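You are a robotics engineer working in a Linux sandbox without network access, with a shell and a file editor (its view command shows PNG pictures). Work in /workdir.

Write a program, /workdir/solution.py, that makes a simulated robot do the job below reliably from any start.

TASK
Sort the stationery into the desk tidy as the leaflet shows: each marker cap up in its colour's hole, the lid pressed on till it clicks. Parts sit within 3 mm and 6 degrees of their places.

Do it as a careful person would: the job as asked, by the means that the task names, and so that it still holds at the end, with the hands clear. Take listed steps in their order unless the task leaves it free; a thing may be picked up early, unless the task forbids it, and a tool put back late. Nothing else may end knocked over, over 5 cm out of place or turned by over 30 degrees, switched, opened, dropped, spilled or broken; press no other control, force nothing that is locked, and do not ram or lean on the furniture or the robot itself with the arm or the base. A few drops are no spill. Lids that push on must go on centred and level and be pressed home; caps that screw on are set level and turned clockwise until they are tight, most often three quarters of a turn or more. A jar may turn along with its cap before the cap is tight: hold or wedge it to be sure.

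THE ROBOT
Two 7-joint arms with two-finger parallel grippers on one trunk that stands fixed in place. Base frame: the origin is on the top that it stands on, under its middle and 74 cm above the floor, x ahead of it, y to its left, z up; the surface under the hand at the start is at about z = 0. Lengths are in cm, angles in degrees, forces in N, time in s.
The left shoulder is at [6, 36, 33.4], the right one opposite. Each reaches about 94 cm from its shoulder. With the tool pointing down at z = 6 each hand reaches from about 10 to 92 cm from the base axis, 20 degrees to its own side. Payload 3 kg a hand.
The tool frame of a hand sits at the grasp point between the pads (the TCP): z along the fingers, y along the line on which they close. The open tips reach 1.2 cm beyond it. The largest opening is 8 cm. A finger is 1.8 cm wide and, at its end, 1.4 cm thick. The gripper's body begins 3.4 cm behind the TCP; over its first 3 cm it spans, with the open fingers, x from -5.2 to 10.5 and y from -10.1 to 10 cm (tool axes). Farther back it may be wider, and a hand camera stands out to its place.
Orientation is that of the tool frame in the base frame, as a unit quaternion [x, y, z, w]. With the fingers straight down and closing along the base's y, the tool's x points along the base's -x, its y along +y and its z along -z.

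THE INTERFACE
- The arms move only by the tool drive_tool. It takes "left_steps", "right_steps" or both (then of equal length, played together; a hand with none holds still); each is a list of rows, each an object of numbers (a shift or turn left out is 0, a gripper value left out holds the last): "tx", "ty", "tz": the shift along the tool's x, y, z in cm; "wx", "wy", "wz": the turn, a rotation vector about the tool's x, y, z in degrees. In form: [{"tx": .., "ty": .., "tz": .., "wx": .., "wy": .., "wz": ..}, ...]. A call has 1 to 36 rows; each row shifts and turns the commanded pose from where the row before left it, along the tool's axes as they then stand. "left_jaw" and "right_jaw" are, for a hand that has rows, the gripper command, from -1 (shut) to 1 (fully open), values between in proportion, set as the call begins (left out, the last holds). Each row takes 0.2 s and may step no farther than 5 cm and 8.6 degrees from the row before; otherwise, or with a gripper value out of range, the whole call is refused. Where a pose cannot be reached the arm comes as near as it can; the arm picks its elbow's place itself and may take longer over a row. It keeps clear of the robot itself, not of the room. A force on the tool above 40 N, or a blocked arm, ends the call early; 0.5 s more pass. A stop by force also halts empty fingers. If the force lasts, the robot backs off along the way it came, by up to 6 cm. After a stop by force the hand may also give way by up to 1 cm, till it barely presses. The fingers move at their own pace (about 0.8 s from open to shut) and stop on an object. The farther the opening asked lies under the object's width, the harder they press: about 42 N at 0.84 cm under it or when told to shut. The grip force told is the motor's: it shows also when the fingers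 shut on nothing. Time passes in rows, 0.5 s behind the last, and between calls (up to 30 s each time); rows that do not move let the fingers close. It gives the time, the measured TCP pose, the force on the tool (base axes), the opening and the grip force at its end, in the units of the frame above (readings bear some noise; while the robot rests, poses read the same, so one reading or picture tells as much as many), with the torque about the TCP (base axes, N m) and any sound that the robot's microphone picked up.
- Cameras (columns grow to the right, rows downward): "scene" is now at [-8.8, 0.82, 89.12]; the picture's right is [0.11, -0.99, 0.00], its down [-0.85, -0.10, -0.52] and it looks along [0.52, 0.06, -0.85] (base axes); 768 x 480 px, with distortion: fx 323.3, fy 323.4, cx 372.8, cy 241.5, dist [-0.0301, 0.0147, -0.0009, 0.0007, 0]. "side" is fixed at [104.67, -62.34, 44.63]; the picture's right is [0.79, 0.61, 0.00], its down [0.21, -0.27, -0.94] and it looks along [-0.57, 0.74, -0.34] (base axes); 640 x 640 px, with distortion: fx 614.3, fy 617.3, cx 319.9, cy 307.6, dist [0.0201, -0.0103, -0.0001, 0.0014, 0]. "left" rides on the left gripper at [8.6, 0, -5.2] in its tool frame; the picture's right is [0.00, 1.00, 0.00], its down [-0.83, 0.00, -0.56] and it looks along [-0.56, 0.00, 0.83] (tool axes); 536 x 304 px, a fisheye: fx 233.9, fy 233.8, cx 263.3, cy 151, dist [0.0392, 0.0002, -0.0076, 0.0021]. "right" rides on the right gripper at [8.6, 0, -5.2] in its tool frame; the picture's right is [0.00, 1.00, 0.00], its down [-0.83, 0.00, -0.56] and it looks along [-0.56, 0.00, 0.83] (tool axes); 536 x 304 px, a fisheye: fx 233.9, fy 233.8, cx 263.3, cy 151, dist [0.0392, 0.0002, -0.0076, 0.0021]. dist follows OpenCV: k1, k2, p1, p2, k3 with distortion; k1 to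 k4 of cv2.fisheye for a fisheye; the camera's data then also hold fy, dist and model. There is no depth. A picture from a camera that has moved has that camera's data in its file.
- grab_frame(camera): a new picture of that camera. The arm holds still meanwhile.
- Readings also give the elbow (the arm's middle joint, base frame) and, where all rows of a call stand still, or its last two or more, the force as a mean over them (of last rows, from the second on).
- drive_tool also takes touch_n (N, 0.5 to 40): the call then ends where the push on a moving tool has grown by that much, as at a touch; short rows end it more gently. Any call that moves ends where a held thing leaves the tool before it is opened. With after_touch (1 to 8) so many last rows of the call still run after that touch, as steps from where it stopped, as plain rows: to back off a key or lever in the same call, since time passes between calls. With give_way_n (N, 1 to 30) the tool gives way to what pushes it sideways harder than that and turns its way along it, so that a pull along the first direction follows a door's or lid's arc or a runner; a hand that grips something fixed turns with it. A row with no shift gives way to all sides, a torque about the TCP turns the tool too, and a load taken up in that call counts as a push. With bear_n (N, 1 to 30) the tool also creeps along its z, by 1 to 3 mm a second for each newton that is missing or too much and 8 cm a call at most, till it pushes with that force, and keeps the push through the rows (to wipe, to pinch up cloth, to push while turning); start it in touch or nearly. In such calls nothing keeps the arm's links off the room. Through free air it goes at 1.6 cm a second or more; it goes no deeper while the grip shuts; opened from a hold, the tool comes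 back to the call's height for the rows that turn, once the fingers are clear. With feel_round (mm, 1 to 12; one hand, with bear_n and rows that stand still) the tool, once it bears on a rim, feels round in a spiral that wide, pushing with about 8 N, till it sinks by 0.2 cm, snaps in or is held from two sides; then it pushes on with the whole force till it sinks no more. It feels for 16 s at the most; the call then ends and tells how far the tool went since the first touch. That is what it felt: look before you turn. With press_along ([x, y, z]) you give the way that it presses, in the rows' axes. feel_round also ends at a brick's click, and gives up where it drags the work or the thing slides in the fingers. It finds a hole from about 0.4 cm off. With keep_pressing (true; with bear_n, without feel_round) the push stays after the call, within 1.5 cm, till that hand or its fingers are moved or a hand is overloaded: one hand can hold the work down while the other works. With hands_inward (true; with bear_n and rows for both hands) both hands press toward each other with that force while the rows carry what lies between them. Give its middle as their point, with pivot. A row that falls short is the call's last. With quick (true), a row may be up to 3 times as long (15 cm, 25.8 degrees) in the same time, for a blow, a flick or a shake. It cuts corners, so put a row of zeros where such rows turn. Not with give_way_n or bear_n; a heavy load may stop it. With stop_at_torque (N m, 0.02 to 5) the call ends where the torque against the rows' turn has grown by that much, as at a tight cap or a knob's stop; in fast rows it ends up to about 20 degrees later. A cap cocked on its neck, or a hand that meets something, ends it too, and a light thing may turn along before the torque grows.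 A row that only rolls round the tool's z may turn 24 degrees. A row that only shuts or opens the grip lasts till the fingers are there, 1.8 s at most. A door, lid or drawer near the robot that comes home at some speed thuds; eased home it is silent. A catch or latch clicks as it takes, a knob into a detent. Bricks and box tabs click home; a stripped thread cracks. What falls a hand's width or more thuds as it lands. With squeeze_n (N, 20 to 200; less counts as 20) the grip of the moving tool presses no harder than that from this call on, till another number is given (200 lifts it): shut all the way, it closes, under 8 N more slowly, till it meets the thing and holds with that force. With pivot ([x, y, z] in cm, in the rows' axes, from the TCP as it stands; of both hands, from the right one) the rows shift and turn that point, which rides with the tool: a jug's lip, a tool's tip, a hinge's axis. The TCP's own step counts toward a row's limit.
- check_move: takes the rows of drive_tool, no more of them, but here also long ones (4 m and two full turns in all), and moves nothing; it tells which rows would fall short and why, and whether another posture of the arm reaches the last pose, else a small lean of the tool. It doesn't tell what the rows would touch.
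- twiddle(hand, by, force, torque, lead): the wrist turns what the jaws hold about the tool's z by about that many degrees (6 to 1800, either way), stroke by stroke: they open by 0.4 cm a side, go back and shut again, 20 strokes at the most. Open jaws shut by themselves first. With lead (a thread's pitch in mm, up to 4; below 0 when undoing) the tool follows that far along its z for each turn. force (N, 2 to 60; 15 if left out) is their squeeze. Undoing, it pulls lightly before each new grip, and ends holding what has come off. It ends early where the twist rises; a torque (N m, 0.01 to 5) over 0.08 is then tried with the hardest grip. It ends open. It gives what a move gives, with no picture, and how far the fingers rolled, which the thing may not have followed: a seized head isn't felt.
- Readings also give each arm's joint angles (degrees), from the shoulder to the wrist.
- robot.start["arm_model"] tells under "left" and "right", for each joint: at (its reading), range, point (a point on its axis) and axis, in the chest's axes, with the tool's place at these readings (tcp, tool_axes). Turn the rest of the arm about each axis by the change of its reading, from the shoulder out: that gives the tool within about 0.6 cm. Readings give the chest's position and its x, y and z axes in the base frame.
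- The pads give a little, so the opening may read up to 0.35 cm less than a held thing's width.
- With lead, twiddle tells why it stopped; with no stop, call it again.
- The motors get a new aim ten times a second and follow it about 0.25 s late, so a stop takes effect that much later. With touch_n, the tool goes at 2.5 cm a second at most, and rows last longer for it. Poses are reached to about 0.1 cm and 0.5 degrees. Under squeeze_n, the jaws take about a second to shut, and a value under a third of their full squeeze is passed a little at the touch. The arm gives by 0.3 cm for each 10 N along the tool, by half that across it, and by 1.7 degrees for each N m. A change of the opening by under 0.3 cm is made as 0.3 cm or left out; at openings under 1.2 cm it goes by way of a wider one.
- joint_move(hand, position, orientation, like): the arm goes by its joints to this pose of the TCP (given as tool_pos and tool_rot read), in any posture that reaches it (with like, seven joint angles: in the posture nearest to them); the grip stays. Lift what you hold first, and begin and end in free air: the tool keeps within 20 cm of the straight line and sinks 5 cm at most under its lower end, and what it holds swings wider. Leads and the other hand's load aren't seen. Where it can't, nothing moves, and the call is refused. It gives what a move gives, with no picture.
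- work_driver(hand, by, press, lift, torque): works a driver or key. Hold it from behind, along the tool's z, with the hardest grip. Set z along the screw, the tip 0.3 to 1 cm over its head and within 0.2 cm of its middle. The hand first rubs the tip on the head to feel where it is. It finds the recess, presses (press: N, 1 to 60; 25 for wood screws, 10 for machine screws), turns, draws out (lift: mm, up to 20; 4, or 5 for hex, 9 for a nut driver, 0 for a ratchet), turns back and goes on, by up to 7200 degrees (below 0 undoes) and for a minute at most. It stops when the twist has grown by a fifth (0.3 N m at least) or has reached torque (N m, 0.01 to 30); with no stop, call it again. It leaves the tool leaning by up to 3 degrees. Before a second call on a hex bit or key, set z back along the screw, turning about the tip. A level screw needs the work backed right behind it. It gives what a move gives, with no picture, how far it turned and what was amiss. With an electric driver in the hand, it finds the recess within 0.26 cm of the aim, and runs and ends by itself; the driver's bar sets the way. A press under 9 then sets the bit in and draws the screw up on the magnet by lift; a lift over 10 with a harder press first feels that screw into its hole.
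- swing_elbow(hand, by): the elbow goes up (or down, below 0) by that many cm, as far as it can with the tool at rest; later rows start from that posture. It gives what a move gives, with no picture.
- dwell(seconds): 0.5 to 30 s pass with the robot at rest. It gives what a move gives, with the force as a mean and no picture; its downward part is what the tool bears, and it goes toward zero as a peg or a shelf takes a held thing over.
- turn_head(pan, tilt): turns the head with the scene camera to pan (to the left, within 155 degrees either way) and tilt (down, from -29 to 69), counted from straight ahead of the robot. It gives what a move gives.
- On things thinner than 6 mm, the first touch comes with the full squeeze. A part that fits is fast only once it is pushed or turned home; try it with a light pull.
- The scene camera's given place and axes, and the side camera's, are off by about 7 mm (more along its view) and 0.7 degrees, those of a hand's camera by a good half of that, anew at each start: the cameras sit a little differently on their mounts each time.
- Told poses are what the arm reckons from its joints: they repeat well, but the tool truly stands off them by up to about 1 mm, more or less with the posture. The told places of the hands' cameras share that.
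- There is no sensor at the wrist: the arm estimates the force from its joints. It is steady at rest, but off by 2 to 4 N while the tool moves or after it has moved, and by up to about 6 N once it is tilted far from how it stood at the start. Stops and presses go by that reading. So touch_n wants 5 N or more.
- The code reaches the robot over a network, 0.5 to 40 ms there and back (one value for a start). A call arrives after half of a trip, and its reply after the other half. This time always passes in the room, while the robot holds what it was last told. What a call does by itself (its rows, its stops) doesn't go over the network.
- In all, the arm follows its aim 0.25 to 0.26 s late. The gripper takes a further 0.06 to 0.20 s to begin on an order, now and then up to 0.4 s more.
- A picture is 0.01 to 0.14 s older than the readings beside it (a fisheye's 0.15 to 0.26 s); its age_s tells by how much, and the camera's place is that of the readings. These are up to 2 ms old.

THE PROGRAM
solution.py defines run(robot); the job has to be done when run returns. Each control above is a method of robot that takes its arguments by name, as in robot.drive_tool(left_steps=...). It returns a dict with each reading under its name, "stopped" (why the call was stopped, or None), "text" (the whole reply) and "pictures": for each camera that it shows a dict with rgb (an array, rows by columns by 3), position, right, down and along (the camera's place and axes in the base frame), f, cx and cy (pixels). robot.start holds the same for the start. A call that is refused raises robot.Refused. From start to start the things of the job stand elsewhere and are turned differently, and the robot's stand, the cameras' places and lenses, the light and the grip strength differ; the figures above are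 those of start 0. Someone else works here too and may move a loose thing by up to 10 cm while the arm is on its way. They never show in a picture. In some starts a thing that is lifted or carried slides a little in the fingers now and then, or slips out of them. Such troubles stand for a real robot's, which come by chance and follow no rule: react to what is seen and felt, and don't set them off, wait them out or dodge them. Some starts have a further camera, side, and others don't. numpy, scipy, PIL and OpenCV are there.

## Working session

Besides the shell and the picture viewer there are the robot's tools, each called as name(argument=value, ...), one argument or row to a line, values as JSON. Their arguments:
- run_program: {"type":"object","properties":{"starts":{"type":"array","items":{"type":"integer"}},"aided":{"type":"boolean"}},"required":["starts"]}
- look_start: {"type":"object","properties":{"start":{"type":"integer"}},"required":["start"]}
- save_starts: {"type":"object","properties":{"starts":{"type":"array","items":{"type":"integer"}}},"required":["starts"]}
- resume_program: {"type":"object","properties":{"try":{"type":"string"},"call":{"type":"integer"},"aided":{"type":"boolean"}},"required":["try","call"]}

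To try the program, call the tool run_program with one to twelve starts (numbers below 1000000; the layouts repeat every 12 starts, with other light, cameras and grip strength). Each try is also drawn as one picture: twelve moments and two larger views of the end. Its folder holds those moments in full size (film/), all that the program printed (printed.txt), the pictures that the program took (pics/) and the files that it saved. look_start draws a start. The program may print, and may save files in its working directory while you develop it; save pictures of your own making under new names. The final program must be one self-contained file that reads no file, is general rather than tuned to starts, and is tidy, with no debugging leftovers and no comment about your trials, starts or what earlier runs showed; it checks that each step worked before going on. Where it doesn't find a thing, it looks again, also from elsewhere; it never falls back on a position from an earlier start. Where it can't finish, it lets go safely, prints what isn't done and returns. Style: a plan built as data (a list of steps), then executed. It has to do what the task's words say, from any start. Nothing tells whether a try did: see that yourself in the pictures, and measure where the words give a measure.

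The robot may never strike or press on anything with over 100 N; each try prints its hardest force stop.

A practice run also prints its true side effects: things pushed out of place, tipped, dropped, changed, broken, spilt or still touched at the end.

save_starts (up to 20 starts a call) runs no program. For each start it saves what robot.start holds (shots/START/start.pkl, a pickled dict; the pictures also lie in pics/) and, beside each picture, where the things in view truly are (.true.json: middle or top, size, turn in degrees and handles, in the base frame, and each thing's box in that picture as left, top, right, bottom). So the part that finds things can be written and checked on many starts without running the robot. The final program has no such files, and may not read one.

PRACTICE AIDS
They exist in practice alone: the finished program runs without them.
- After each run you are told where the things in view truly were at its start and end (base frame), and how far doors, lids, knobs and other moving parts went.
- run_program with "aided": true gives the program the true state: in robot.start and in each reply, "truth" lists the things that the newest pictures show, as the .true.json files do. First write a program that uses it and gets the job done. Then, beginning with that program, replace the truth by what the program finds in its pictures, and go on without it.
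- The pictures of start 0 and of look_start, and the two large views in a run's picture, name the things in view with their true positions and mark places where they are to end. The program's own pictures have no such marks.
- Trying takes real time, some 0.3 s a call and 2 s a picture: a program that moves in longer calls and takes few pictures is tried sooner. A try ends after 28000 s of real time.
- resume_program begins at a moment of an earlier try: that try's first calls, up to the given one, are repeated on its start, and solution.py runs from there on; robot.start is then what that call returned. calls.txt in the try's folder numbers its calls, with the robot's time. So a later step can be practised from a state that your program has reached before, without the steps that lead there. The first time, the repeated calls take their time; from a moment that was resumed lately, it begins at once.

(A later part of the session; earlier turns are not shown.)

```bash
cd /workdir && cat src/00_head.py src/10_geometry.py src/20_shapes.py
```

```text
"""Sort the stationery into the desk tidy, in the order of the leaflet.

The hands' cameras find each thing by fitting a model of its edges and colours. Every step of PLAN is looked at,
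picked up, lined up over its place, set down and looked at again; what isn't right is done over.
"""
import contextlib
import copy
import functools
import itertools
from dataclasses import dataclass

import cv2
import numpy as np
from scipy.optimize import linear_sum_assignment
from scipy.spatial.transform import Rotation


# ---------------------------------------------------------------- geometry (cm, degrees)

X, Y, Z = np.eye(3)


def unit(v):
    v = np.asarray(v, float)
    return v / (np.linalg.norm(v, axis=-1, keepdims=True) + 1e-12)


def shift(x=0.0, y=0.0, z=0.0):
    T = np.eye(4)
    T[:3, 3] = x, y, z
    return T


def turn(axis, degrees):
    T = np.eye(4)
    T[:3, :3] = cv2.Rodrigues(np.radians(degrees) * np.asarray(axis, float))[0]
    return T


DOWN = turn(Y, 180)


def turning(a, b):
    """The shortest turn that takes one direction to another."""
    return frame(Rotation.align_vectors([b], [a])[0].as_matrix(), 0)


def frame(rotation, position):
    T = np.eye(4)
    T[:3, :3], T[:3, 3] = rotation, position
    return T


def inverse(T):
    return frame(T[:3, :3].T, -T[:3, :3].T @ T[:3, 3])


def apply(T, points):
    return np.asarray(points, float) @ T[:3, :3].T + T[:3, 3]


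def rotation_vector(R):
    return Rotation.from_matrix(R[:3, :3]).as_rotvec()


def from_twist(twist):
    return frame(cv2.Rodrigues(np.array(twist[3:], float))[0], twist[:3])


def to_twist(T):
    return np.r_[T[:3, 3], rotation_vector(T)]


def gap(A, B):
    """Distance and angle between two poses."""
    twist = to_twist(inverse(A) @ B)
    return np.linalg.norm(twist[:3]), np.degrees(np.linalg.norm(twist[3:]))


def blend(A, B, share):
    twist = to_twist(inverse(A) @ B)
    return A @ from_twist(twist * share)


def heading(T):
    return np.degrees(np.arctan2(T[1, 0], T[0, 0]))


def lean(T):
    return np.degrees(np.arccos(np.clip(T[2, 2], -1, 1)))


def box(x, y, z):
    """A box as (middle, half size); each extent is a pair, or a half size about zero."""
    span = np.array([(-e, e) if np.isscalar(e) else sorted(e) for e in (x, y, z)], float)
    return np.array([span.mean(1), (span[:, 1] - span[:, 0]) / 2])


def hidden(eye, points, boxes):
    """Which points lie behind one of the boxes, seen from the eye (all in the boxes' frame)."""
    way = points - eye
    way = np.where(np.abs(way) < 1e-9, 1e-9, way)[:, None]
    a = (boxes[:, 0] - boxes[:, 1] - eye) / way
    b = (boxes[:, 0] + boxes[:, 1] - eye) / way
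    enter, leave = np.minimum(a, b).max(2), np.maximum(a, b).min(2)
    return ((enter < leave) & (leave > 0) & (enter < 1)).any(1)


def box_distance(points, boxes):
    """Signed distance of each point from the nearest box."""
    q = np.abs(points[:, None] - boxes[:, 0]) - boxes[:, 1]
    return (np.linalg.norm(np.maximum(q, 0), axis=2) + np.minimum(q.max(2), 0)).min(1)


def apart(one, other, pose):
    """The least distance between two bodies, each as (boxes, points on their edges); the other has a pose in the first's frame."""
    return min(box_distance(apply(pose, other[1]), one[0]).min(), box_distance(apply(inverse(pose), one[1]), other[0]).min())


def box_edges(boxes, step=0.9):
    """Points along the edges of boxes."""
    points = []
    for (middle, half), axis, signs in itertools.product(boxes, range(3), itertools.product((1, -1), repeat=2)):
        along = np.linspace(-1, 1, 2 + int(2 * half[axis] / step))
        points.append(middle + half * np.roll(np.c_[along, np.tile(signs, (len(along), 1))], axis, 1))
    return np.unique(np.vstack(points).round(3), axis=0)
# ---------------------------------------------------------------- what the things look like

CONVEX, OUTLINE, CONCAVE, FLAT, SIDE, BAND = range(6)
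BROAD = np.full(3, np.nan)  # the step across a face that is never too narrow to be told from its neighbour
SIGNS = list(itertools.product((1, -1), repeat=2))
COLOURS = ["wood", "brown", "paper", "frost", "white", "slate", "black", "soot", "pink", "lime", "red", "green", "blue"]


class Shape:
    """The edges, coloured spots and boxes of one kind of thing. Its origin is the middle of its foot."""

    def __init__(self, turns, boxes, hides_itself=False, rests=(shift(),), reversible=False):
        self.turns, self.hides_itself, self.rests, self.reversible = turns, hides_itself, rests, reversible
        self.spins = [turn(Z, 360 / turns * k) for k in range(turns)]
        self.boxes = np.array(boxes)
        self.hull = box_edges(self.boxes)
        low, high = self.hull.min(0), self.hull.max(0)
        self.middle, self.half = (low + high) / 2, (high - low) / 2
        self.edges, self.spots, self.twins = np.zeros((0, 20)), np.zeros((0, 7)), []

    def attitudes(self):
        """All ways in which it may lie after a fall, each with its lowest point on the floor."""
        rings, poses = 10 if self.half.max() > 6 else 6, []
        for tilt in np.linspace(0, 180, rings + 1)[:1 + rings // (1 + self.reversible)]:
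            count = max(1, 4 * round(rings * np.sin(np.radians(tilt)) / 2) // self.turns)
            poses += [turn(X, tilt) @ turn(Z, spin) @ shift(*-self.middle) for spin in np.arange(count) * 360 / self.turns / count]
        return [shift(z=-apply(pose, self.hull)[:, 2].min()) @ pose for pose in poses]

    def joined(self, parts):
        """This shape with others in it, each given with its pose, as one."""
        whole = copy.copy(self)
        whole.hides_itself = self.hides_itself or bool(parts)
        for shape, pose in parts:
            ways = (shape.edges[:, 3:18].reshape(-1, 5, 3) @ pose[:3, :3].T).reshape(-1, 15)
            boxes = np.stack([apply(pose, shape.boxes[:, 0]), shape.boxes[:, 1] @ np.abs(pose[:3, :3]).T], 1)
            whole.edges = np.vstack([whole.edges, np.c_[apply(pose, shape.edges[:, :3]), ways, shape.edges[:, 18:]]])
            whole.boxes = np.vstack([whole.boxes, boxes])
        return whole

    def edge(self, point, way, one, other, kind, radius=0.0):
        """A point of an edge between two faces, each given as (normal, step across the face)."""
        self.edges = np.vstack([self.edges, np.r_[point, unit(way), unit(one[0]), one[1], unit(other[0]), other[1], kind, radius]])

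    def line(self, a, b, one, other, kind=CONVEX, trim=0.3, radius=0.0, step=0.35):
        a, way = np.array(a, float), np.subtract(b, a)
        length = np.linalg.norm(way)
        count = max(1, int((length - 2 * trim) / max(step, length / 30)))
        for along in trim + (np.arange(count) + 0.5) / count * (length - 2 * trim):
            self.edge(a + way * along / length, way, one, other, kind, radius)

    def rim(self, x, half_x, half_y, z, top, side, kind=CONVEX, out=1, up=1, trim=0.3):
        """A level rectangle of edges, between a face that looks up or down and walls that look out or in."""
        sense = 1 if kind == CONCAVE else -1
        for way, across, along in ((X, half_x, half_y), (-X, half_x, half_y), (Y, half_y, half_x), (-Y, half_y, half_x)):
            middle, half = np.array([x, 0, z]) + way * across, np.cross(Z, way) * along
            faces = (Z * up, sense * out * way * top), (out * way, sense * up * Z * side)
            self.line(middle - half, middle + half, *faces, kind, min(trim, 0.8 * along))

    def uprights(self, half_x, half_y, low, high, kind=CONVEX):
        for a, b in SIGNS:
            faces = (a * X, -2 * b * half_y * Y), (b * Y, -2 * a * half_x * X)
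            self.line([a * half_x, b * half_y, low], [a * half_x, b * half_y, high], *faces, kind)

    def block(self, half_x, half_y, low, high, top=9.0):
        self.rim(0, half_x, half_y, high, min(top, 2 * half_x, 2 * half_y), high - low)
        self.rim(0, half_x, half_y, low, 2 * min(half_x, half_y), high - low, up=-1)
        if high - low > 1:
            self.uprights(half_x, half_y, low, high)

    def paint(self, colour, xs, ys, zs, normal=Z):
        for point in itertools.product(xs, ys, zs):
            self.spots = np.vstack([self.spots, np.r_[point, normal, COLOURS.index(colour)]])


def walls(x, y, z, inner_x, inner_y):
    """Four boxes round an opening; all extents are pairs."""
    return [box((x[0], inner_x[0]), y, z), box((inner_x[1], x[1]), y, z),
            box(inner_x, (y[0], inner_y[0]), z), box(inner_x, (inner_y[1], y[1]), z)]


def base_shape():
    boxes = walls((-17, -6.5), (-6, 6), (1, 1.8), (-15.7, -7.9), (-3.9, 3.9))
    boxes += walls((-6.5, 17), (-6, 6), (1, 1.8), (-5.1, 15.5), (-4.7, 4.7))
    shape = Shape(1, boxes + [box(17, 6, (0, 1))], hides_itself=True)
    shape.block(17, 6, 0, 1.8, top=1.2)
    for x, half_x, half_y in ((-11.8, 3.9, 3.9), (5.2, 10.3, 4.7)):
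        shape.rim(x, half_x, half_y, 1.8, 1.2, 0.8, out=-1)
        shape.rim(x, half_x, half_y, 1.0, 5, 0.8, CONCAVE, out=-1)
    shape.paint("wood", np.linspace(-15, 15, 7), (-5.3, 5.3), [1.8])
    return shape


def pot_shape():
    boxes = walls((-3.75, 3.75), (-3.75, 3.75), (0, 9), (-3.5, 3.5), (-3.5, 3.5)) + [box(3.5, 3.5, (0, 0.4))]
    shape = Shape(4, boxes, hides_itself=True)
    shape.rim(0, 3.78, 3.78, 8.93, 7, 9, OUTLINE, trim=0.7)
    shape.rim(0, 3.73, 3.73, 0, 7, 9, OUTLINE, up=-1, trim=0.7)
    shape.rim(0, 3.48, 3.48, 8.93, 0.3, 9, out=-1, trim=0.7)
    shape.uprights(3.68, 3.68, 0.5, 8.3, OUTLINE)
    shape.paint("black", (-2, 0, 2), (-2, 0, 2), [0.5])
    shape.paint("black", (-3.5, 3.5), (-3.5, 3.5), (3, 6, 8.5), 0 * Z)
    return shape


def fallen_pot_shape():
    """The pot's outline, and its solid bottom where that is seen from outside or squarely through the mesh."""
    shape = Shape(4, pot_shape().boxes)
    shape.rim(0, 3.78, 3.78, 8.93, 7, 9, OUTLINE, trim=0.7)
    shape.rim(0, 3.75, 3.75, 0, 7, 9, OUTLINE, up=-1, trim=0.7)
    shape.uprights(3.7, 3.7, 0.5, 8.5, OUTLINE)
    for normal in (-0.7 * Z, 0.35 * Z):
        shape.paint("soot", (-2.6, 0, 2.6), (-2.6, 0, 2.6), [0.2], normal)
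    shape.twins = [shift(z=4.5) @ turning(Z, way) @ shift(z=-4.5) for way in (X, Y, Z, -X, -Y, -Z)]
    return shape


HOLES = {"black": (-1.8, 1.8), "blue": (1.8, 1.8), "red": (-1.8, -1.8), "green": (1.8, -1.8)}


def grid_shape():
    shape = Shape(1, [box(3.9, 3.9, (2.2, 2.58)), box(3.25, 3.25, (0, 2.2)), box(0.46, 0.46, (2.58, 4.35))], hides_itself=True)
    shape.block(3.9, 3.9, 2.2, 2.58)
    shape.rim(0, 3.25, 3.25, 0, 6, 2, up=-1, trim=0.8)
    for colour, (x, y) in HOLES.items():
        for count, angle in enumerate(np.radians(np.arange(0, 360, 22.5))):
            out = np.array([np.cos(angle), np.sin(angle), 0])
            for radius, inside, outside in ((1.5, 0.48, 0.5), (1.02, 1.0, 0.48)):
                shape.edge([x, y, 2.58] + radius * out, np.cross(Z, out), (Z, -inside * out), (Z, outside * out), FLAT)
            if count % 2:
                shape.paint(colour, [x + 1.26 * out[0]], [y + 1.26 * out[1]], [2.6])
    for x, y in ((3.4, 3.4), (3.2, 0), (0, 3.2)):
        shape.paint("white", {x, -x}, {y, -y}, [2.6])
    return shape


def fallen_grid_shape():
    """The grid with its underside."""
    shape = grid_shape()
    shape.uprights(3.25, 3.25, 0, 2.2)
    for (x, y), angle in itertools.product(HOLES.values(), np.radians(np.arange(0, 360, 30))):
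        out = np.array([np.cos(angle), np.sin(angle), 0])
        shape.edge([x, y, 0] + 1.02 * out, np.cross(Z, out), (-Z, -out), (-Z, 0.5 * out), FLAT)
    shape.paint("white", (-2.6, 0, 2.6), [0], [0], -Z)
    shape.paint("black", (-1.8, 1.8), (-1.8, 1.8), [0], -Z)
    return shape


def marker_shape(colour):
    boxes = [box(x, y, (0, 13.5)) for x, y in ((0.81, 0.3), (0.6, 0.6), (0.3, 0.81))]
    shape = Shape(16, boxes, rests=[shift(z=0.85) @ turn(X, -90) @ shift(z=-6.75)])
    free = (Z, BROAD), (Z, BROAD)
    for radius in (0.84, -0.84):
        shape.line(0.5 * Z, 12.8 * Z, *free, SIDE, radius=radius)
    for (z, radius, up), angle in itertools.product(((13.49, 0.73, Z), (0.07, 0.62, -Z)), np.radians(np.arange(0, 360, 22.5))):
        out = np.array([np.cos(angle), np.sin(angle), 0])
        shape.edge(z * Z + radius * out, np.cross(Z, out), (up, -out), (out, -up), OUTLINE)
    for z, side in itertools.product((1.19, 4.03, 6.59, 9.15), np.linspace(-0.55, 0.55, 6)):
        shape.edge(z * Z, Z, *free, BAND, side)
    for out in (X, Y, -X, -Y):
        shape.paint(colour, [0.7 * out[0]], [0.7 * out[1]], (5.0, 5.3, 5.6, 10.2, 10.8, 11.4, 12.0, 12.6), out)
        shape.paint("white", [0.7 * out[0]], [0.7 * out[1]], (2.2, 2.6, 3.0, 7.6, 7.9, 8.3), out)
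    shape.paint(colour, (-0.2, 0.2), (-0.2, 0.2), [13.5])
    return shape


def case_shape():
    boxes = walls((-10.2, 10.2), (-4.6, 4.6), (0, 4.6), (-9.95, 9.95), (-4.35, 4.35)) + [box(9.95, 4.35, (0, 0.4))]
    shape = Shape(2, boxes)
    shape.rim(0, 10.21, 4.6, 4.55, 9, 4, OUTLINE, trim=1.2)
    shape.rim(0, 10.19, 4.57, 0, 9, 4, OUTLINE, up=-1, trim=1.2)
    shape.paint("frost", np.linspace(-9, 9, 7), (-3.5, 0, 3.5), [2.3], 0 * Z)
    return shape


def lid_shape():
    shape = Shape(2, [box(10.55, 4.95, (0, 1.1)), box(3, 0.71, (1.1, 2.8))])
    shape.rim(0, 10.58, 4.97, 0.95, 9, 9, OUTLINE, trim=1.3)
    shape.rim(0, 10.58, 4.97, 0, 9, 9, OUTLINE, up=-1, trim=1.3)
    shape.rim(0, 3, 0.71, 2.69, 1.4, 1.5, OUTLINE, trim=0.6)
    shape.rim(0, 3, 0.71, 1.16, 1.4, 1.5, OUTLINE, up=-1, trim=0.6)
    shape.paint("frost", np.linspace(-9.5, 9.5, 7), (-3.8, 3.8), [1.1], 0 * Z)
    return shape


def divider_shape():
    """A plate with a light top edge, of which the corners and the part that stands out of the holder are described."""
    shape = Shape(2, [box(0.1, 4.25, (0, 3.9))], rests=[shift(z=0.5)])
    for a, b in SIGNS:
        shape.line([0.11 * a, 0, 3.88], [0.11 * a, 4.24 * b, 3.88], (a * X + 0.25 * Z, BROAD), (a * X, BROAD), trim=0.15)
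        shape.line([0.11 * a, 4.24 * b, 1.3], [0.11 * a, 4.24 * b, 3.8], (a * X, BROAD), (b * Y, BROAD), OUTLINE, 0.1)
        for z, up in ((3.88, Z), (0, -Z)):
            shape.edge([0.02 * a, 4.14 * b, z], X, (up, BROAD), (b * Y, BROAD), OUTLINE)
    shape.paint("black", [0], (-3.5, -1.7, 0, 1.7, 3.5), (1.8, 2.5, 3.2), 0 * Z)
    return shape


def fallen_divider_shape():
    shape = Shape(2, divider_shape().boxes, rests=[shift(z=0.1) @ turn(Y, 90) @ shift(z=-1.95)], reversible=True)
    corners = [(0, -4.25, 0), (0, 4.25, 0), (0, 4.25, 3.9), (0, -4.25, 3.9)]
    for (a, b), face in itertools.product(zip(corners, corners[1:] + corners[:1]), (X, -X)):
        shape.line(a, b, (face, BROAD), (face, BROAD), FLAT)
    shape.paint("slate", [0], (-3.5, -1.7, 0, 1.7, 3.5), (0.7, 2.0, 3.2), 0 * Z)
    return shape


def memo_shape():
    shape = Shape(2, [box(2.55, 3.8, (0, 1.7))], reversible=True)
    shape.block(2.56, 3.81, 0, 1.69)
    shape.paint("pink", (-1.9, 0, 1.9), np.linspace(-3.1, 3.1, 5), [1.7])
    shape.paint("pink", (-1.5, 1.5), (-2.5, 2.5), [0.85], 0 * Z)
    return shape


def clip_shape(colour):
    """A foldback clip as it lies: the wedge toward -y, the wires toward +y."""
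    shape = Shape(1, [box(2.05, (-3.55, -0.95), (0, 1.6)), box(1.0, (-0.95, 3.55), (0, 0.7))], reversible=True)
    ridge, lip, heel = np.array([0, -3.46, 1.65]), np.array([0, -0.92, 0.74]), np.array([0, -3.58, 0])
    slope, half, chin = np.cross(X, lip - ridge), 2.07 * X, lip - 0.3 * Z
    shape.line(ridge - half, ridge + half, (slope, lip - ridge), (-Y, heel - ridge))
    shape.line(heel - half, heel + half, (-Z, 2 * Y), (-Y, ridge - heel))
    shape.line(lip - half, lip + half, (slope, BROAD), (Y, BROAD), OUTLINE)
    shape.line(chin - half, chin + half, (-Z, BROAD), (Y, BROAD), OUTLINE)
    for side in (1, -1):
        shape.line(ridge + side * half, lip + side * half, (slope, -side * 4 * X), (side * X, -0.7 * Z))
        shape.line(ridge + side * half, heel + side * half, (-Y, -side * 4 * X), (side * X, 1.5 * Y))
        wire = [(0.92, -0.9, 0.6), (0.4, 1.45, 0.4), (0.97, 2.6, 0.3), (0.85, 3.15, 0.25), (0.0, 3.5, 0.2)]
        for a, b in zip(wire, wire[1:]):
            shape.line(np.multiply(a, (side, 1, 1)), np.multiply(b, (side, 1, 1)), (Z, BROAD), (Z, BROAD), FLAT, 0.0)
    for y, z in ((-2.9, 1.45), (-2.2, 1.2), (-1.5, 0.95)):
        shape.paint(colour, (-1.5, -0.5, 0.5, 1.5), [y], [z], 0 * Z)
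    return shape


def leaflet_shape():
    """The sheet on its stand, facing +x when upright, with the frames of its print."""
    shape = Shape(1, [box((-3, 0), 21, (0, 29.7))], rests=[shift(z=-0.6) @ turn(Y, -30)])
    for left, right, low, high in ((-21, 21, 0, 29.7), (-10.1, 10.1, 9.7, 18.5), (5.55, 19.4, 2.2, 7.0)):
        corners = [(0, left, low), (0, right, low), (0, right, high), (0, left, high)]
        for a, b in zip(corners, corners[1:] + corners[:1]):
            across = 3 * unit(np.cross(X, np.subtract(b, a)))
            shape.line(a, b, (X, across), (X, -across), FLAT)
    shape.paint("paper", [0], (-20.5, -9, 3, 13, 20.5), (1.4, 8.5), X)
    shape.paint("brown", [0], (6, 7, 8.5, 9.7), (2.6, 6.6), X)
    return shape


SHAPES = {
    "base": base_shape(), "case": case_shape(), "lid": lid_shape(),
    "pot": pot_shape(), "grid": grid_shape(),
    "first memo block": memo_shape(), "second memo block": memo_shape(),
    **{colour + " marker": marker_shape(colour) for colour in HOLES},
    "pink clip": clip_shape("pink"), "green clip": clip_shape("lime"),
    "first divider": divider_shape(), "second divider": divider_shape(),
    "leaflet": leaflet_shape(), "holder": Shape(2, [box(3.4, 5, (0, 1.6))]),
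}
FALLEN = {**SHAPES, "pot": fallen_pot_shape(), "grid": fallen_grid_shape(),
          "first divider": fallen_divider_shape(), "second divider": fallen_divider_shape()}


def fingers_shape():
    """The edges of the pads that a hand's own camera sees while its fingers stand wide open."""
    shape = Shape(1, [box(0.9, 5.4, 0.9)])
    edges = [((0.88, 4.15, 0.905), (0.88, 4.85, 0.905)), ((0.88, 4.945, 0.8), (0.88, 4.945, -0.4)),
             ((0.63, 4.85, -0.6), (-0.67, 4.85, -0.6)), ((-0.82, 4.15, -0.635), (-0.82, 4.75, -0.635))]
    for side, ends in itertools.product((1, -1), edges):
        shape.line(*np.multiply(ends, (1, side, 1)), (X, BROAD), (X, BROAD), FLAT, 0.0, step=0.2)
    return shape


FINGERS = fingers_shape()


def hand_boxes(opening):
    """The gripper in its tool frame: fingers, body and camera."""
    boxes = [box(3.2, 10, (-10, -3.4)), box((-5.3, -3), 2.2, (-8.2, -4.2)), box(5, 5, (-24, -10)),
             box((3, 11), 1.6, (-8.6, -3.9))]
    for side in (1, -1):
        for inner, outer, z in ((0, 1.4, (-0.9, 1.2)), (0.4, 2.0, (-1.6, -0.9)), (0.8, 2.6, (-3.4, -1.6))):
            boxes.append(box(0.95, (side * (opening / 2 + inner), side * (opening / 2 + outer)), z))
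    return np.array(boxes)


@functools.cache
def hand_body(opening):
    return hand_boxes(opening), box_edges(hand_boxes(opening))
```

```bash
cd /workdir && cat src/25_vision.py
```

```text
# ---------------------------------------------------------------- pictures

BOARD, WALL = 0.9, 70.0
FLOORS = 0.0, BOARD, 1.9, 2.6, 6.5  # the bench, the board, the floors and tops of the low things on it, and the rim of the case
BENCH, BEYOND = ((20, -45), (82, 68)), ((3, -60), (85, 68))
LANDMARKS = ("base", "case", "lid", "grid", "first memo block", "second memo block", "red marker", "green marker", "blue marker")
SURE, PLAIN, ENOUGH = 0.6, 0.8, 25  # the merits from which a fit is believed and is beyond doubt, and the count of edges
SHADE = (-0.07, 0.08, -0.24)
LOOKS = {  # middle and spread of log(red / green), log(blue / green) and log(brightness), taken against the wood
    "wood": ((0.03, -0.07, -0.1), (0.05, 0.07, 0.25)), "paper": ((-0.08, 0.2, 0.25), (0.05, 0.05, 0.2)),
    "brown": ((0.2, -0.2, -0.55), (0.08, 0.12, 0.25)),
    "frost": ((-0.2, 0.27, 0.24), (0.045, 0.04, 0.12)), "white": ((-0.16, 0.23, 0.45), (0.05, 0.04, 0.16)),
    "slate": ((-0.2, 0.28, -0.35), (0.05, 0.05, 0.25)), "soot": ((-0.15, 0.22, -1.6), (0.12, 0.16, 0.33)),
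    "black": ((-0.15, 0.22, -1.15), (0.1, 0.12, 0.3)), "pink": ((0.3, 0.28, 0.1), (0.05, 0.04, 0.25)),
    "lime": ((-0.27, -0.37, -0.2), (0.05, 0.06, 0.25)), "red": ((0.75, 0.16, -0.3), (0.15, 0.07, 0.25)),
    "green": ((-0.8, -0.15, -0.35), (0.16, 0.1, 0.25)), "blue": ((-0.38, 0.88, -0.25), (0.1, 0.14, 0.25)),
}


class View:
    """One picture of a hand's camera. The camera stands at told @ hand.mount @ offset, with a known drift taken out of told."""

    def __init__(self, picture, hand, drift=shift()):
        self.hand, self.tool, self.known_drift = hand, inverse(drift) @ hand.pose, drift
        axes = Rotation.from_matrix(np.transpose([picture["right"], picture["down"], picture["along"]]))
        self.told, self.offset = inverse(drift) @ frame(axes.as_matrix(), picture["position"]), np.eye(4)
        self.focal, self.centre = np.array([picture["f"], picture["fy"]]), np.array([picture["cx"], picture["cy"]])
        self.bend = np.r_[picture["dist"][3::-1], 1]
        image = cv2.GaussianBlur(np.asarray(picture["rgb"], np.float32), (0, 0), 0.6)
        height, width = image.shape[:2]
        self.field = cv2.circle(np.zeros((height, width), np.uint8), (width // 2, height // 2), int(0.47 * width), 1, -1)
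        cv2.rectangle(self.field, (0, 0), (width - 1, height - 1), 0, 7)
        lens = inverse(self.tool) @ self.told @ hand.mount
        pixels = np.dstack(np.meshgrid(np.arange(1, width, 2), np.arange(1, height, 2)))
        parts = np.array([box(2.3, 10.3, (-10, -3.3)), *hand_boxes(hand.opening)[4:] + [[0], [0.15]]])
        covered = hidden(lens[:3, 3], apply(lens, 30 * self.rays(pixels.reshape(-1, 2))), parts).reshape(pixels.shape[:2])
        self.open = self.field * cv2.resize(1 - covered.astype(np.uint8), (width, height), interpolation=cv2.INTER_NEAREST)
        red, green, blue = np.log(image + 8).transpose(2, 0, 1)
        self.tints = np.dstack([red - green, blue - green, (red + green + blue) / 3])
        warm, pale = self.tints[..., 0], self.tints[..., 1]
        woody = (warm > -0.1) & (warm < 0.4) & (pale < -0.1) & (pale > -0.8) & (green > 3.6)
        self.tints -= np.median(self.tints[woody], axis=0) if woody.sum() > 1000 else (0.15, -0.35, 4.7)
        self.image = image * 110 / np.median(image[woody] if woody.sum() > 1000 else image)

    @property
    def camera(self):
        return self.told @ self.hand.mount @ self.offset

    @property
    def drift(self):
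        """Takes a pose in the room to the pose that the arm has to be told, near where it stood."""
        return self.known_drift @ self.told @ self.hand.mount @ inverse(self.camera)

    def nudge(self, twist):
        self.offset = self.offset @ from_twist(twist)

    def project(self, points):
        radius = np.hypot(points[..., 0], points[..., 1]) + 1e-9
        angle = np.minimum(np.arctan2(radius, points[..., 2]), 1.4)
        return points[..., :2] * (angle * np.polyval(self.bend, angle ** 2) / radius)[..., None] * self.focal + self.centre

    def rays(self, pixels):
        flat, angles = (pixels - self.centre) / self.focal, np.linspace(0, 1.4, 50)
        angle = np.interp(np.linalg.norm(flat, axis=1), angles * np.polyval(self.bend, angles ** 2), angles)
        return np.c_[unit(flat) * np.sin(angle)[:, None], np.cos(angle)]

    def shows(self, pixels, shape=None):
        return sample(self.field if shape is FINGERS else self.open, pixels) > 0


def sample(image, pixels):
    if not pixels.size:
        return np.zeros(pixels.shape[:-1] + image.shape[2:])
    flat = pixels.reshape(len(pixels), -1, 2).astype(np.float32)
    values = cv2.remap(image, flat[..., 0], flat[..., 1], cv2.INTER_LINEAR, borderMode=cv2.BORDER_REPLICATE)
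    return values.reshape(pixels.shape[:-1] + image.shape[2:])


def likeness(tints, colour):
    """How well tints fit a colour, in the light or in shade, from 0 to 1."""
    middle, scatter = np.array(LOOKS[colour], np.float32)
    off, shade = (tints - middle) / scatter, np.float32(SHADE) / scatter
    return np.exp(-np.maximum((off ** 2).sum(-1) - (off @ shade) ** 2 / (1 + shade @ shade) - 4, 0) / 8)


def facing_edges(shape, eye):
    """The edges of a shape that an eye (in the shape's frame) faces: points, ways, steps across both faces."""
    point, way, one, across_one, other, across_other = (shape.edges[:, i:i + 3] for i in range(0, 18, 3))
    kind, radius = shape.edges[:, 18], shape.edges[:, 19:]
    ray = unit(eye - point)
    sees_one, sees_other = (ray * one).sum(1) > 0, (ray * other).sum(1) > 0
    keep = np.select([kind == CONVEX, kind == OUTLINE, kind >= SIDE], [sees_one | sees_other, sees_one != sees_other, True],
                     sees_one & sees_other)
    keep &= np.abs((ray * way).sum(1)) < 0.94
    aside = unit(np.cross(way, ray))
    out = np.cross(aside, way) * np.sqrt(np.maximum(1 - radius ** 2, 0)) + aside * radius
    band = (kind == BAND)[:, None]
    point = point + np.where(band, 0.84 * out, aside * radius)
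    way = np.where(band, np.cross(way, out), way)
    plain = (sees_one & sees_other & (kind < SIDE))[:, None]
    return point[keep], way[keep], np.where(plain, [across_one, across_other], np.nan)[:, keep]


class Thing:
    """A thing in the room: it has a pose, or a grip (its pose in the tool frame) while a hand holds it."""

    def __init__(self, name, shape, hand=None, grip=None):
        self.name, self.shape, self.hand, self.grip = name, shape, hand, grip
        self.pose = self.parent = self.first_grip = self.origin = None

    @property
    def middle(self):
        return apply(self.pose, self.shape.middle)

    @property
    def foot(self):
        return apply(self.pose, self.shape.hull)[:, 2].min()

    @property
    def stand(self):
        """Its pose without its place on the bench."""
        return shift(*-self.pose[:2, 3]) @ self.pose

    def like(self, pose):
        """Of the poses in which it looks as it does, the one that is turned most like the given one."""
        return min((self.pose @ spin for spin in self.shape.spins), key=lambda own: gap(own, pose)[1])

    def seen_from(self, view):
        if self.hand:
            tool = view.tool if self.hand is view.hand else self.hand.pose
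            return inverse(view.told @ view.hand.mount) @ tool @ self.grip
        return inverse(view.camera) @ self.pose

    def pivot(self):
        """The frame in which it is nudged, seen from the thing: the tool's, or level through its middle."""
        return inverse(self.grip) if self.hand else inverse(self.pose) @ shift(*self.middle)

    def nudge(self, twist):
        if self.hand:
            self.grip = from_twist(twist) @ self.grip
        else:
            self.pose = shift(*self.middle) @ from_twist(twist) @ shift(*-self.middle) @ self.pose


def spread(across, up, tilt, yaw):
    return np.r_[across, across, up, np.radians([tilt, tilt, yaw])]


MOUNT = spread(0.35, 0.35, 0.4, 0.4)
JITTER = spread(0.05, 0.05, 0.08, 0.08)
LEVEL = spread(0.35, 0.005, 0.05, 3)
FREE = spread(0.35, 0.25, 4, 3)
TUMBLED = spread(0.45, 0.5, 8, 5)


class Sight:
    """The edges of one thing in one picture, and how strong the picture's edges are to either side of each."""

    def __init__(self, view, thing, others, reach):
        self.view, self.thing, self.others = view, thing, others
        self.pose = thing.seen_from(view)
        point, way, across = facing_edges(thing.shape, inverse(self.pose)[:3, 3])
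        pixel = view.project(apply(self.pose, point))
        along = unit(view.project(apply(self.pose, point + 0.05 * way)) - pixel)
        normal = along[:, ::-1] * (-1, 1)
        widths = ((view.project(apply(self.pose, point + across)) - pixel) * normal).sum(2)
        keep = self.in_sight(point) & ~(np.abs(widths) < 2.5).any(0)
        self.point, self.pixel, self.normal, along = point[keep], pixel[keep], normal[keep], along[keep]
        self.count = len(self.point)
        if self.count:
            seen = apply(self.pose, self.point)
            self.slope = np.stack([((view.project(seen + 1e-3 * axis) - self.pixel) * self.normal).sum(1) / 1e-3
                                   for axis in np.eye(3)], 1)
            steps = np.arange(-reach - 1, reach + 1.1, 0.5)
            strip = (self.pixel[:, None, None] + steps[:, None, None] * self.normal[:, None, None]
                     + np.arange(-2, 3)[:, None] * along[:, None, None])
            profile = sample(view.image, strip).mean(2)
            self.steps, self.strength = steps[2:-2], np.linalg.norm(profile[:, 4:] - profile[:, :-4], axis=2) / 2

    def in_sight(self, points):
        seen = apply(self.pose, points)
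        keep = self.view.shows(self.view.project(seen), self.thing.shape) & (np.linalg.norm(seen, axis=1) < 50)
        nearer = seen - 0.3 * unit(seen)
        for other in self.others:
            if keep.any() and (other is not self.thing or other.shape.hides_itself):
                back = inverse(other.seen_from(self.view))
                keep[keep] = ~hidden(back[:3, 3], apply(back, nearer[keep]), other.shape.boxes - [[0], [0.07]])
        return keep

    def lever(self, loose):
        """Pixels by which each edge moves for a twist of the thing, or else of the camera."""
        pivot, sense = (self.thing.pivot(), 1) if loose is self.thing else (inverse(self.pose), -1)
        slope = sense * self.slope @ (self.pose @ pivot)[:3, :3]
        return np.c_[slope, np.cross(apply(inverse(pivot), self.point), slope)]

    def misses(self):
        """How far off the nearest edge of the picture lies for each, and how far that can be trusted."""
        before, at, after = self.strength[:, :-2], self.strength[:, 1:-1], self.strength[:, 2:]
        steps = self.steps[1:-1]
        merit = np.where((at >= before) & (at > after), np.minimum(at, 25) * np.exp(-1.4 * (steps / steps[-1]) ** 2), 0)
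        best = np.arange(self.count), merit.argmax(1)
        miss = steps[best[1]] + 0.25 * (before - after)[best] / np.minimum((before - 2 * at + after)[best], -1e-6)
        trust = np.where(merit[best] > 0, np.clip((at[best] - 2) / 8, 0, 1), 0)
        return np.where(trust > 0, miss, 0), trust

    def colours(self):
        """The colour that each spot in sight should have, and how well it has it."""
        spots = self.thing.shape.spots
        facing = (unit(inverse(self.pose)[:3, 3] - spots[:, :3]) * spots[:, 3:6]).sum(1)
        spots = spots[self.in_sight(spots[:, :3]) & ((facing > 0.2) | (facing == 0))]
        tints = sample(self.view.tints, self.view.project(apply(self.pose, spots[:, :3])))
        return [(spot[6], likeness(tint, COLOURS[int(spot[6])])) for tint, spot in zip(tints, spots)]


class Chart:
    """Pictures laid over each other on level planes, to find things from above."""

    CELL, LEVEL = 0.3, 0.6

    def __init__(self, views, low, high):
        self.views, self.layers = views, {}
        self.places = np.dstack(np.meshgrid(*(np.arange(a, b, self.CELL) for a, b in zip(low, high)), indexing="ij"))

    @classmethod
    def around(cls, views, point, reach=18):
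        return cls(views, point[:2] - reach, point[:2] + reach)

    def layer(self, level, colour):
        """How well each place on a plane fits a colour or, with none, its edges by twice their angle."""
        if (level, colour) not in self.layers:
            points = np.dstack([self.places, np.full(self.places.shape[:2], level * self.LEVEL)])
            total, weights = 0, 0.1
            for view in self.views:
                seen = apply(inverse(view.camera), points)
                pixels = view.project(seen)
                weight = view.shows(pixels) * (30 / np.maximum(np.linalg.norm(seen, axis=2), 22)) ** 4
                if colour:
                    value = likeness(sample(view.tints, pixels), colour)
                else:
                    along_x, along_y = np.gradient(sample(view.image, pixels), axis=(0, 1))
                    double = ((along_x + 1j * along_y) ** 2).sum(2)
                    value = double / (np.abs(double) + 30)
                total, weights = total + weight * value, weights + weight
            value = total / weights
            self.layers[level, colour] = [cv2.GaussianBlur(part.astype(np.float32), (0, 0), 0.9) for part in (value.real, value.imag)]
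        return self.layers[level, colour]

    def candidates(self, shape, rest, count):
        """The likeliest poses of a shape that stands as given, at any place and heading."""
        point, way, _ = facing_edges(shape, apply(inverse(rest), [0, 0, 35]))
        point, way, normals = apply(rest, point), way @ rest[:3, :3].T, shape.spots[:, 3:6]
        spots = shape.spots[normals @ rest[2, :3] >= 0.45 * np.linalg.norm(normals, axis=1)]
        usable = np.flatnonzero((np.abs(way[:, 2]) < 0.9) & (point[:, 2] < rest[2, 3] + 10.5))
        if not len(usable):
            return []
        usable = usable[np.linspace(0, len(usable) - 1, 50).astype(int)]
        reach = np.linalg.norm(point[:, :2], axis=1).max()
        border, size = int(reach / self.CELL) + 8, self.places.shape[:2]
        period = 360 / (shape.turns if lean(rest) < 1 else 1)
        yaws = np.linspace(0, period, int(period / min(10, 45 / reach)), endpoint=False)
        scores = np.zeros((len(yaws), size[0] + 2 * border, size[1] + 2 * border), np.float32)
        for score, yaw in zip(scores, yaws):
            def add(place, value, share):
                i, j = border - np.rint(place[:2] / self.CELL).astype(int)
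                score[i:i + size[0], j:j + size[1]] += np.float32(share) * value

            spin = turn(Z, yaw)
            for place, (x, y, _) in zip(apply(spin, point[usable]), apply(spin, way[usable])):
                double = -complex(x, y) ** 2 / (x * x + y * y) / len(usable)
                for part, share in zip(self.layer(round(place[2] / self.LEVEL), None), (double.real, double.imag)):
                    add(place, part, share)
            for place, spot in zip(apply(spin @ rest, spots[:, :3]), spots):
< truncated lines 273-278 >
... 30
            scores[near, max(i - 7, 0):i + 8, max(j - 7, 0):j + 8] = -1
        return found


class Room:
    """Where the things are, as far as the pictures have told."""

    def __init__(self):
        self.things = {name: Thing(name, shape) for name, shape in SHAPES.items()}

    def __getitem__(self, name):
        return self.things[name]

    def known(self):
        return [thing for thing in self.things.values() if thing.hand or thing.pose is not None]

    def riders(self, thing):
        """All that has been put into a thing."""
        return [rider for child in self.known() if child.parent is thing for rider in [child, *self.riders(child)]]

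    def tidy(self):
        return [self["base"], *self.riders(self["base"])]

    @contextlib.contextmanager
    def as_one(self, thing):
        """Within this, a thing and its riders count as one piece; if that is lost, it is taken to stand as it stood."""
        shape, before = thing.shape, thing.pose
        places = {rider: inverse(before) @ rider.pose for rider in self.riders(thing)}
        thing.shape = shape.joined([(rider.shape, place) for rider, place in places.items()])
        for rider in places:
            rider.pose = None
        yield
        thing.shape, thing.pose = shape, before if thing.pose is None else thing.pose
        for rider, place in places.items():
            rider.pose = thing.pose @ place

    def sights(self, views, things, reach):
        others = [thing for thing in self.known() if thing.name != "leaflet"]
        sights = [Sight(view, thing, others, reach) for view in views for thing in things if thing.hand in (None, view.hand)]
        return [sight for sight in sights if sight.count > 3]

    def support(self, thing, views):
        """The shares of a thing's edges and colours that the pictures bear out, and how many edges they show."""
        sights = self.sights(views, [thing], 3)
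        if not sights:
            return 0.0, 0.0, 0
        miss, trust = np.hstack([sight.misses() for sight in sights])
        spots = np.reshape([spot for sight in sights for spot in sight.colours()], (-1, 2))
        colours = [(spots[spots[:, 0] == colour, 1].sum() + 0.6) / ((spots[:, 0] == colour).sum() + 1) for colour in set(spots[:, 0])]
        return np.mean(np.minimum(2 * trust, 1) / (1 + (miss / 1.2) ** 4)), min(colours, default=0.6), len(miss)

    def catch(self, loose, doubt, views, things):
        """Move a thing or a view to where most edges meet edges of the pictures, up to some two doubts away."""
        sights = self.sights(views, things, 2)
        if not sights:
            return
        swing = np.linalg.norm(np.vstack([sight.lever(loose) for sight in sights]) * doubt, axis=1)
        sights = self.sights(views, things, np.clip(np.ceil(2.5 * np.percentile(swing, 80)), 4, 40))
        lever, steps = np.vstack([sight.lever(loose) for sight in sights]), sights[0].steps
        strength = np.vstack([sight.strength for sight in sights]).astype(np.float32)
        merit = np.maximum(strength - 0.7 * cv2.blur(strength, (15, 1)), 0)
        merit = cv2.GaussianBlur(merit / (merit + 4), (0, 0), sigmaX=1.5, sigmaY=1e-3)
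        rows = np.arange(len(lever))[::1 + len(lever) // 400]
        dice = np.random.default_rng(0)
        tries = dice.normal(size=(3000, 6))
        for width in (0.3, 0.2, 0.12, 0.07, 0.04, 0.02):
            column = np.clip(np.rint(2 * ((tries * doubt) @ lever[rows].T - steps[0])), 0, len(steps) - 1).astype(int)
            score = merit[rows, column].mean(1) - 0.004 * (tries ** 2).sum(1)
            best = tries[np.argsort(-score)[:int(100 * width) + 1]]
            tries = np.vstack([best, np.repeat(best, 1200 // len(best), 0)])
            tries[len(best):] += width * dice.normal(size=tries[len(best):].shape)
        loose.nudge(best[0] * doubt)

    def fit(self, doubts, views, things, reaches=(4, 3, 2)):
        """Fit things, views and cameras (each with how far it may be off) to the pictures' edges, by least squares."""
        columns = {loose: np.arange(6) + 6 * count for count, loose in enumerate(doubts)}
        stiffness = np.hstack(list(doubts.values())) ** -2
        total = np.hstack([to_twist(loose.offset) if loose in views else np.zeros(6) for loose in doubts])
        for reach in reaches:
            matrix, pull = np.diag(stiffness), -stiffness * total
            for sight in self.sights(views, things, reach):
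                moving = [sight.thing, sight.view.hand] + ([] if sight.thing.hand else [sight.view])
                moving = [loose for loose in moving if loose in doubts]
                if moving:
                    miss, trust = sight.misses()
                    weight = 3 * trust / (1 + (4 * miss / reach) ** 2) / (1 + sight.count / 100)
                    lever = np.hstack([sight.lever(loose) for loose in moving])
                    where = np.hstack([columns[loose] for loose in moving])
                    matrix[np.ix_(where, where)] += lever.T @ (lever * weight[:, None])
                    pull[where] += lever.T @ (weight * miss)
            step = np.linalg.solve(matrix, pull)
            total += step
            for loose, where in columns.items():
                loose.nudge(step[where])

    def calibrate(self, views, reaches):
        """Find how the cameras truly sit on the hands, from pictures of the open fingers and the known things."""
        mounts = {view.hand: MOUNT for view in views}
        doubts = {**mounts, **{thing: spread(0.6, 0.01, 0.05, 2) for thing in self.known()}, **{view: JITTER for view in views}}
        self.fit(doubts, views, self.known() + [hand.fingers for hand in mounts], reaches)

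    def align(self, view, things, doubt, slack):
        """True the place of one picture's camera on things that stand still, if it shows enough of them."""
        if sum(sight.count for sight in self.sights([view], things, 2)) > ENOUGH:
            self.catch(view, doubt, [view], things)
            self.fit({view: slack}, [view], things)

    def taken(self, thing):
        """Whether a thing's middle lies where another thing is known to be."""
        for other in self.known():
            if other is not thing and not other.hand and other.name != "holder":
                outline = other.shape.boxes if other.parent or other.name == "base" else np.array([[other.shape.middle, other.shape.half]])
                if box_distance(apply(inverse(other.pose), [thing.middle]), outline)[0] < 0.25:
                    return True
        return False

    def merit(self, thing, views):
        """How well the pictures bear out a thing's pose, from 0 to 1."""
        edges, colours, count = self.support(thing, views)
        return edges * min(1.0, colours / 0.6) * count / (count + 3)

    def upset(self, thing, views):
        """Whether the pictures show that a thing is no longer where it is taken to be."""
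        edges, _, count = self.support(thing, views)
        return count > 30 and edges < SURE

    def refine(self, thing, views, doubt):
        """Fit a thing from near where it is taken to be. Tells the merit."""
        self.catch(thing, doubt, views, [thing])
        self.fit({thing: doubt}, views, [thing])
        return self.merit(thing, views)

    def trials(self, thing, chart, stands, doubt):
        """The best fits of a thing on a chart, as (rank, merit, pose): where it is taken to be, and where it seems to be."""
        guesses = sorted((guess for stand in stands for guess in chart.candidates(thing.shape, stand, 6)), key=lambda guess: -guess[0])
        if thing.pose is not None:
            guesses.insert(0, (guesses[0][0] + 0.1, thing.pose))
        trials = []
        for likelihood, thing.pose in guesses:
            if len(trials) < min(3 + len(stands), 24) and not self.taken(thing):
                merit = self.refine(thing, chart.views, doubt)
                if doubt is TUMBLED:
                    merit = self.refine(thing, chart.views, FREE)
                if not self.taken(thing):
                    trials.append((merit + 0.5 * likelihood, merit, thing.pose))
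        thing.pose = None
        return trials

    def search(self, thing, chart, stands, doubt):
        """Find a thing on a chart. Where it isn't found, its pose is None."""
        _, merit, pose = max(self.trials(thing, chart, stands, doubt), key=lambda trial: trial[0], default=(0, 0, None))
        thing.pose = pose if merit > SURE else None
        return merit > SURE

    def hunt(self, thing, chart):
        """Where a thing may be on a chart, at rest or however it may have fallen: poses with their shapes, best first."""
        usual, fallen, trials, sites = SHAPES[thing.name], FALLEN[thing.name], [], []
        ways = [(fallen, fallen.rests, FLOORS, FREE), (fallen, fallen.attitudes(), (BOARD, 2.3), TUMBLED)]
        if usual.rests is not fallen.rests:
            ways.insert(0, (usual, usual.rests, FLOORS, FREE))
        for thing.shape, rests, floors, doubt in ways:
            stands = [shift(z=z) @ rest for rest in rests for z in floors] + ([] if thing.pose is None else [thing.stand])
            trials += [(rank - 0.08 * (doubt is TUMBLED), pose, thing.shape)
                       for rank, merit, pose in self.trials(thing, chart, stands, doubt) if merit > SURE]
        for _, pose, shape in sorted(trials, key=lambda trial: -trial[0]):
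            if all(np.linalg.norm(apply(pose, shape.middle) - apply(site, shape.middle)) > 2 for site, _ in sites):
                sites.append((pose, shape))
        return sites[:3]

    def tell_apart(self, thing, views):
        """Of the poses in which a thing looks much the same, take the one that the pictures bear out best."""
        fits = [(0, thing.pose)]
        for thing.pose in [thing.pose @ twin for twin in thing.shape.twins if lean(thing.pose @ twin) < 135]:
            for doubt in (spread(0.5, 0.5, 2, 2), FREE):
                self.refine(thing, views, doubt)
            edges, colours, _ = self.support(thing, views)
            fits.append((edges + 0.5 * colours, thing.pose))
        thing.pose = max(fits, key=lambda fit: fit[0])[1]

    def assign(self, things, chart, doubt, least):
        """Find several things that lie on the board, each at a site of its own, so that they fit best all told."""
        for thing in things:
            thing.pose = None
        sites, poses, ranks = [], {}, np.zeros((len(things), 4 * len(things)))
        for row, thing in enumerate(things):
            for rank, merit, pose in self.trials(thing, chart, [shift(z=BOARD) @ thing.shape.rests[0]], doubt):
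                sites.append(apply(pose, thing.shape.middle)[:2])
                column = np.argmax(np.linalg.norm(sites - sites[-1], axis=1) < min(2.4, thing.shape.half[:2].min() + 1))
                if merit > least and rank > ranks[row, column]:
                    ranks[row, column], poses[row, column] = rank, pose
        for row, column in zip(*linear_sum_assignment(-ranks)):
            things[row].pose = poses.get((row, column))

    def rest(self, thing, views, floor=shift(z=BOARD), rests=None, favour=0.07):
        """Where a thing may as well be at rest on a floor as the way it was fitted, take it to be so. Tells the merit."""
        merit, fitted, shape = self.merit(thing, views), thing.pose, thing.shape
        stands = ((inverse(floor) @ fitted @ spin @ inverse(rest), rest) for rest in rests or shape.rests for spin in shape.spins)
        stand, rest = min(stands, key=lambda pair: round(lean(pair[0]), 3))
        if lean(stand) < 14 and abs(stand[2, 3]) < 0.7:
            level = floor @ turn(Z, heading(stand)) @ rest
            thing.pose = shift(*(apply(fitted, shape.middle) - apply(level, shape.middle))[:2]) @ level
            if self.refine(thing, views, LEVEL) < merit - favour:
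                thing.pose = fitted
        return self.merit(thing, views)

    def survey(self, above, aslant):
        """Find the things and true the cameras, from pictures of the whole bench."""
        views = above + aslant
        for hand in dict.fromkeys(view.hand for view in views):
            self.catch(hand, MOUNT * (1, 1, 1, 0, 0, 0), views, [hand.fingers])
        self.assign([self[name] for name in LANDMARKS], Chart(above, *BENCH), LEVEL, 0.3)
        self.calibrate(above, (8, 6, 4, 3))
        for view in aslant:
            self.align(view, self.known(), spread(0.5, 0.4, 0.3, 0.3), spread(3, 3, 1, 1))
        self.calibrate(views, (4, 4, 4, 3, 3, 2))
        self.assign([thing for thing in self.things.values() if len(thing.shape.edges)], Chart(views, *BENCH), FREE, SURE)
        for thing in self.known():
            self.rest(thing, views)
        self.calibrate(views, (3, 2, 2))
        first, second = self["first divider"].pose, self["second divider"].pose
        if first is not None and second is not None:
            self["holder"].pose = shift(*(first + second)[:2, 3] / 2, BOARD) @ turn(Z, heading(first))

    def clearance(self, tool, opening, load=None, grip=None, skip=()):
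        """The least distance from the gripper, with a load if given, to the things of the room."""
        bodies = [(tool, *hand_body(round(opening, 1)))]
        if load:
            bodies.append((tool @ grip, load.shape.boxes, load.shape.hull))
        least = 5.0
        for pose, boxes, hull in bodies:
            points = apply(pose, hull)
            least = min(least, WALL - points[:, 1].max())
            for thing in self.known():
                if not thing.hand and thing is not load and thing not in skip:
                    inside = apply(inverse(thing.pose), points)
                    near = (np.abs(inside - thing.shape.middle) < thing.shape.half + least + 1).all(1)
                    if near.any():
                        least = min(least, box_distance(inside[near], thing.shape.boxes).min(),
                                    box_distance(apply(inverse(pose) @ thing.pose, thing.shape.hull), boxes).min())
        return least

    def distances(self, points, skip=None):
        """How far each point is from the nearest thing."""
        things = [thing for thing in self.known() if not thing.hand and thing is not skip]
        return np.min([WALL - points[:, 1], *(box_distance(apply(inverse(thing.pose), points), thing.shape.boxes) for thing in things)], 0)

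    def elbow_room(self, points):
        """The least distance from the limbs of an arm to the board and the things."""
        return min(self.distances(points).min(), points[:, 2].min() - BOARD) - 6.5

    def way_out(self, thing):
        """The short shift that takes a thing farthest from what lies round it."""
        def freedom(way):
            distances = self.distances(apply(way @ thing.pose, thing.shape.hull), thing)
            return np.minimum(distances, 4).mean() + min(distances.min(), 0)

        return max((shift(*apply(turn(Z, yaw), 2.5 * X)) for yaw in range(0, 360, 30)), key=freedom)
```

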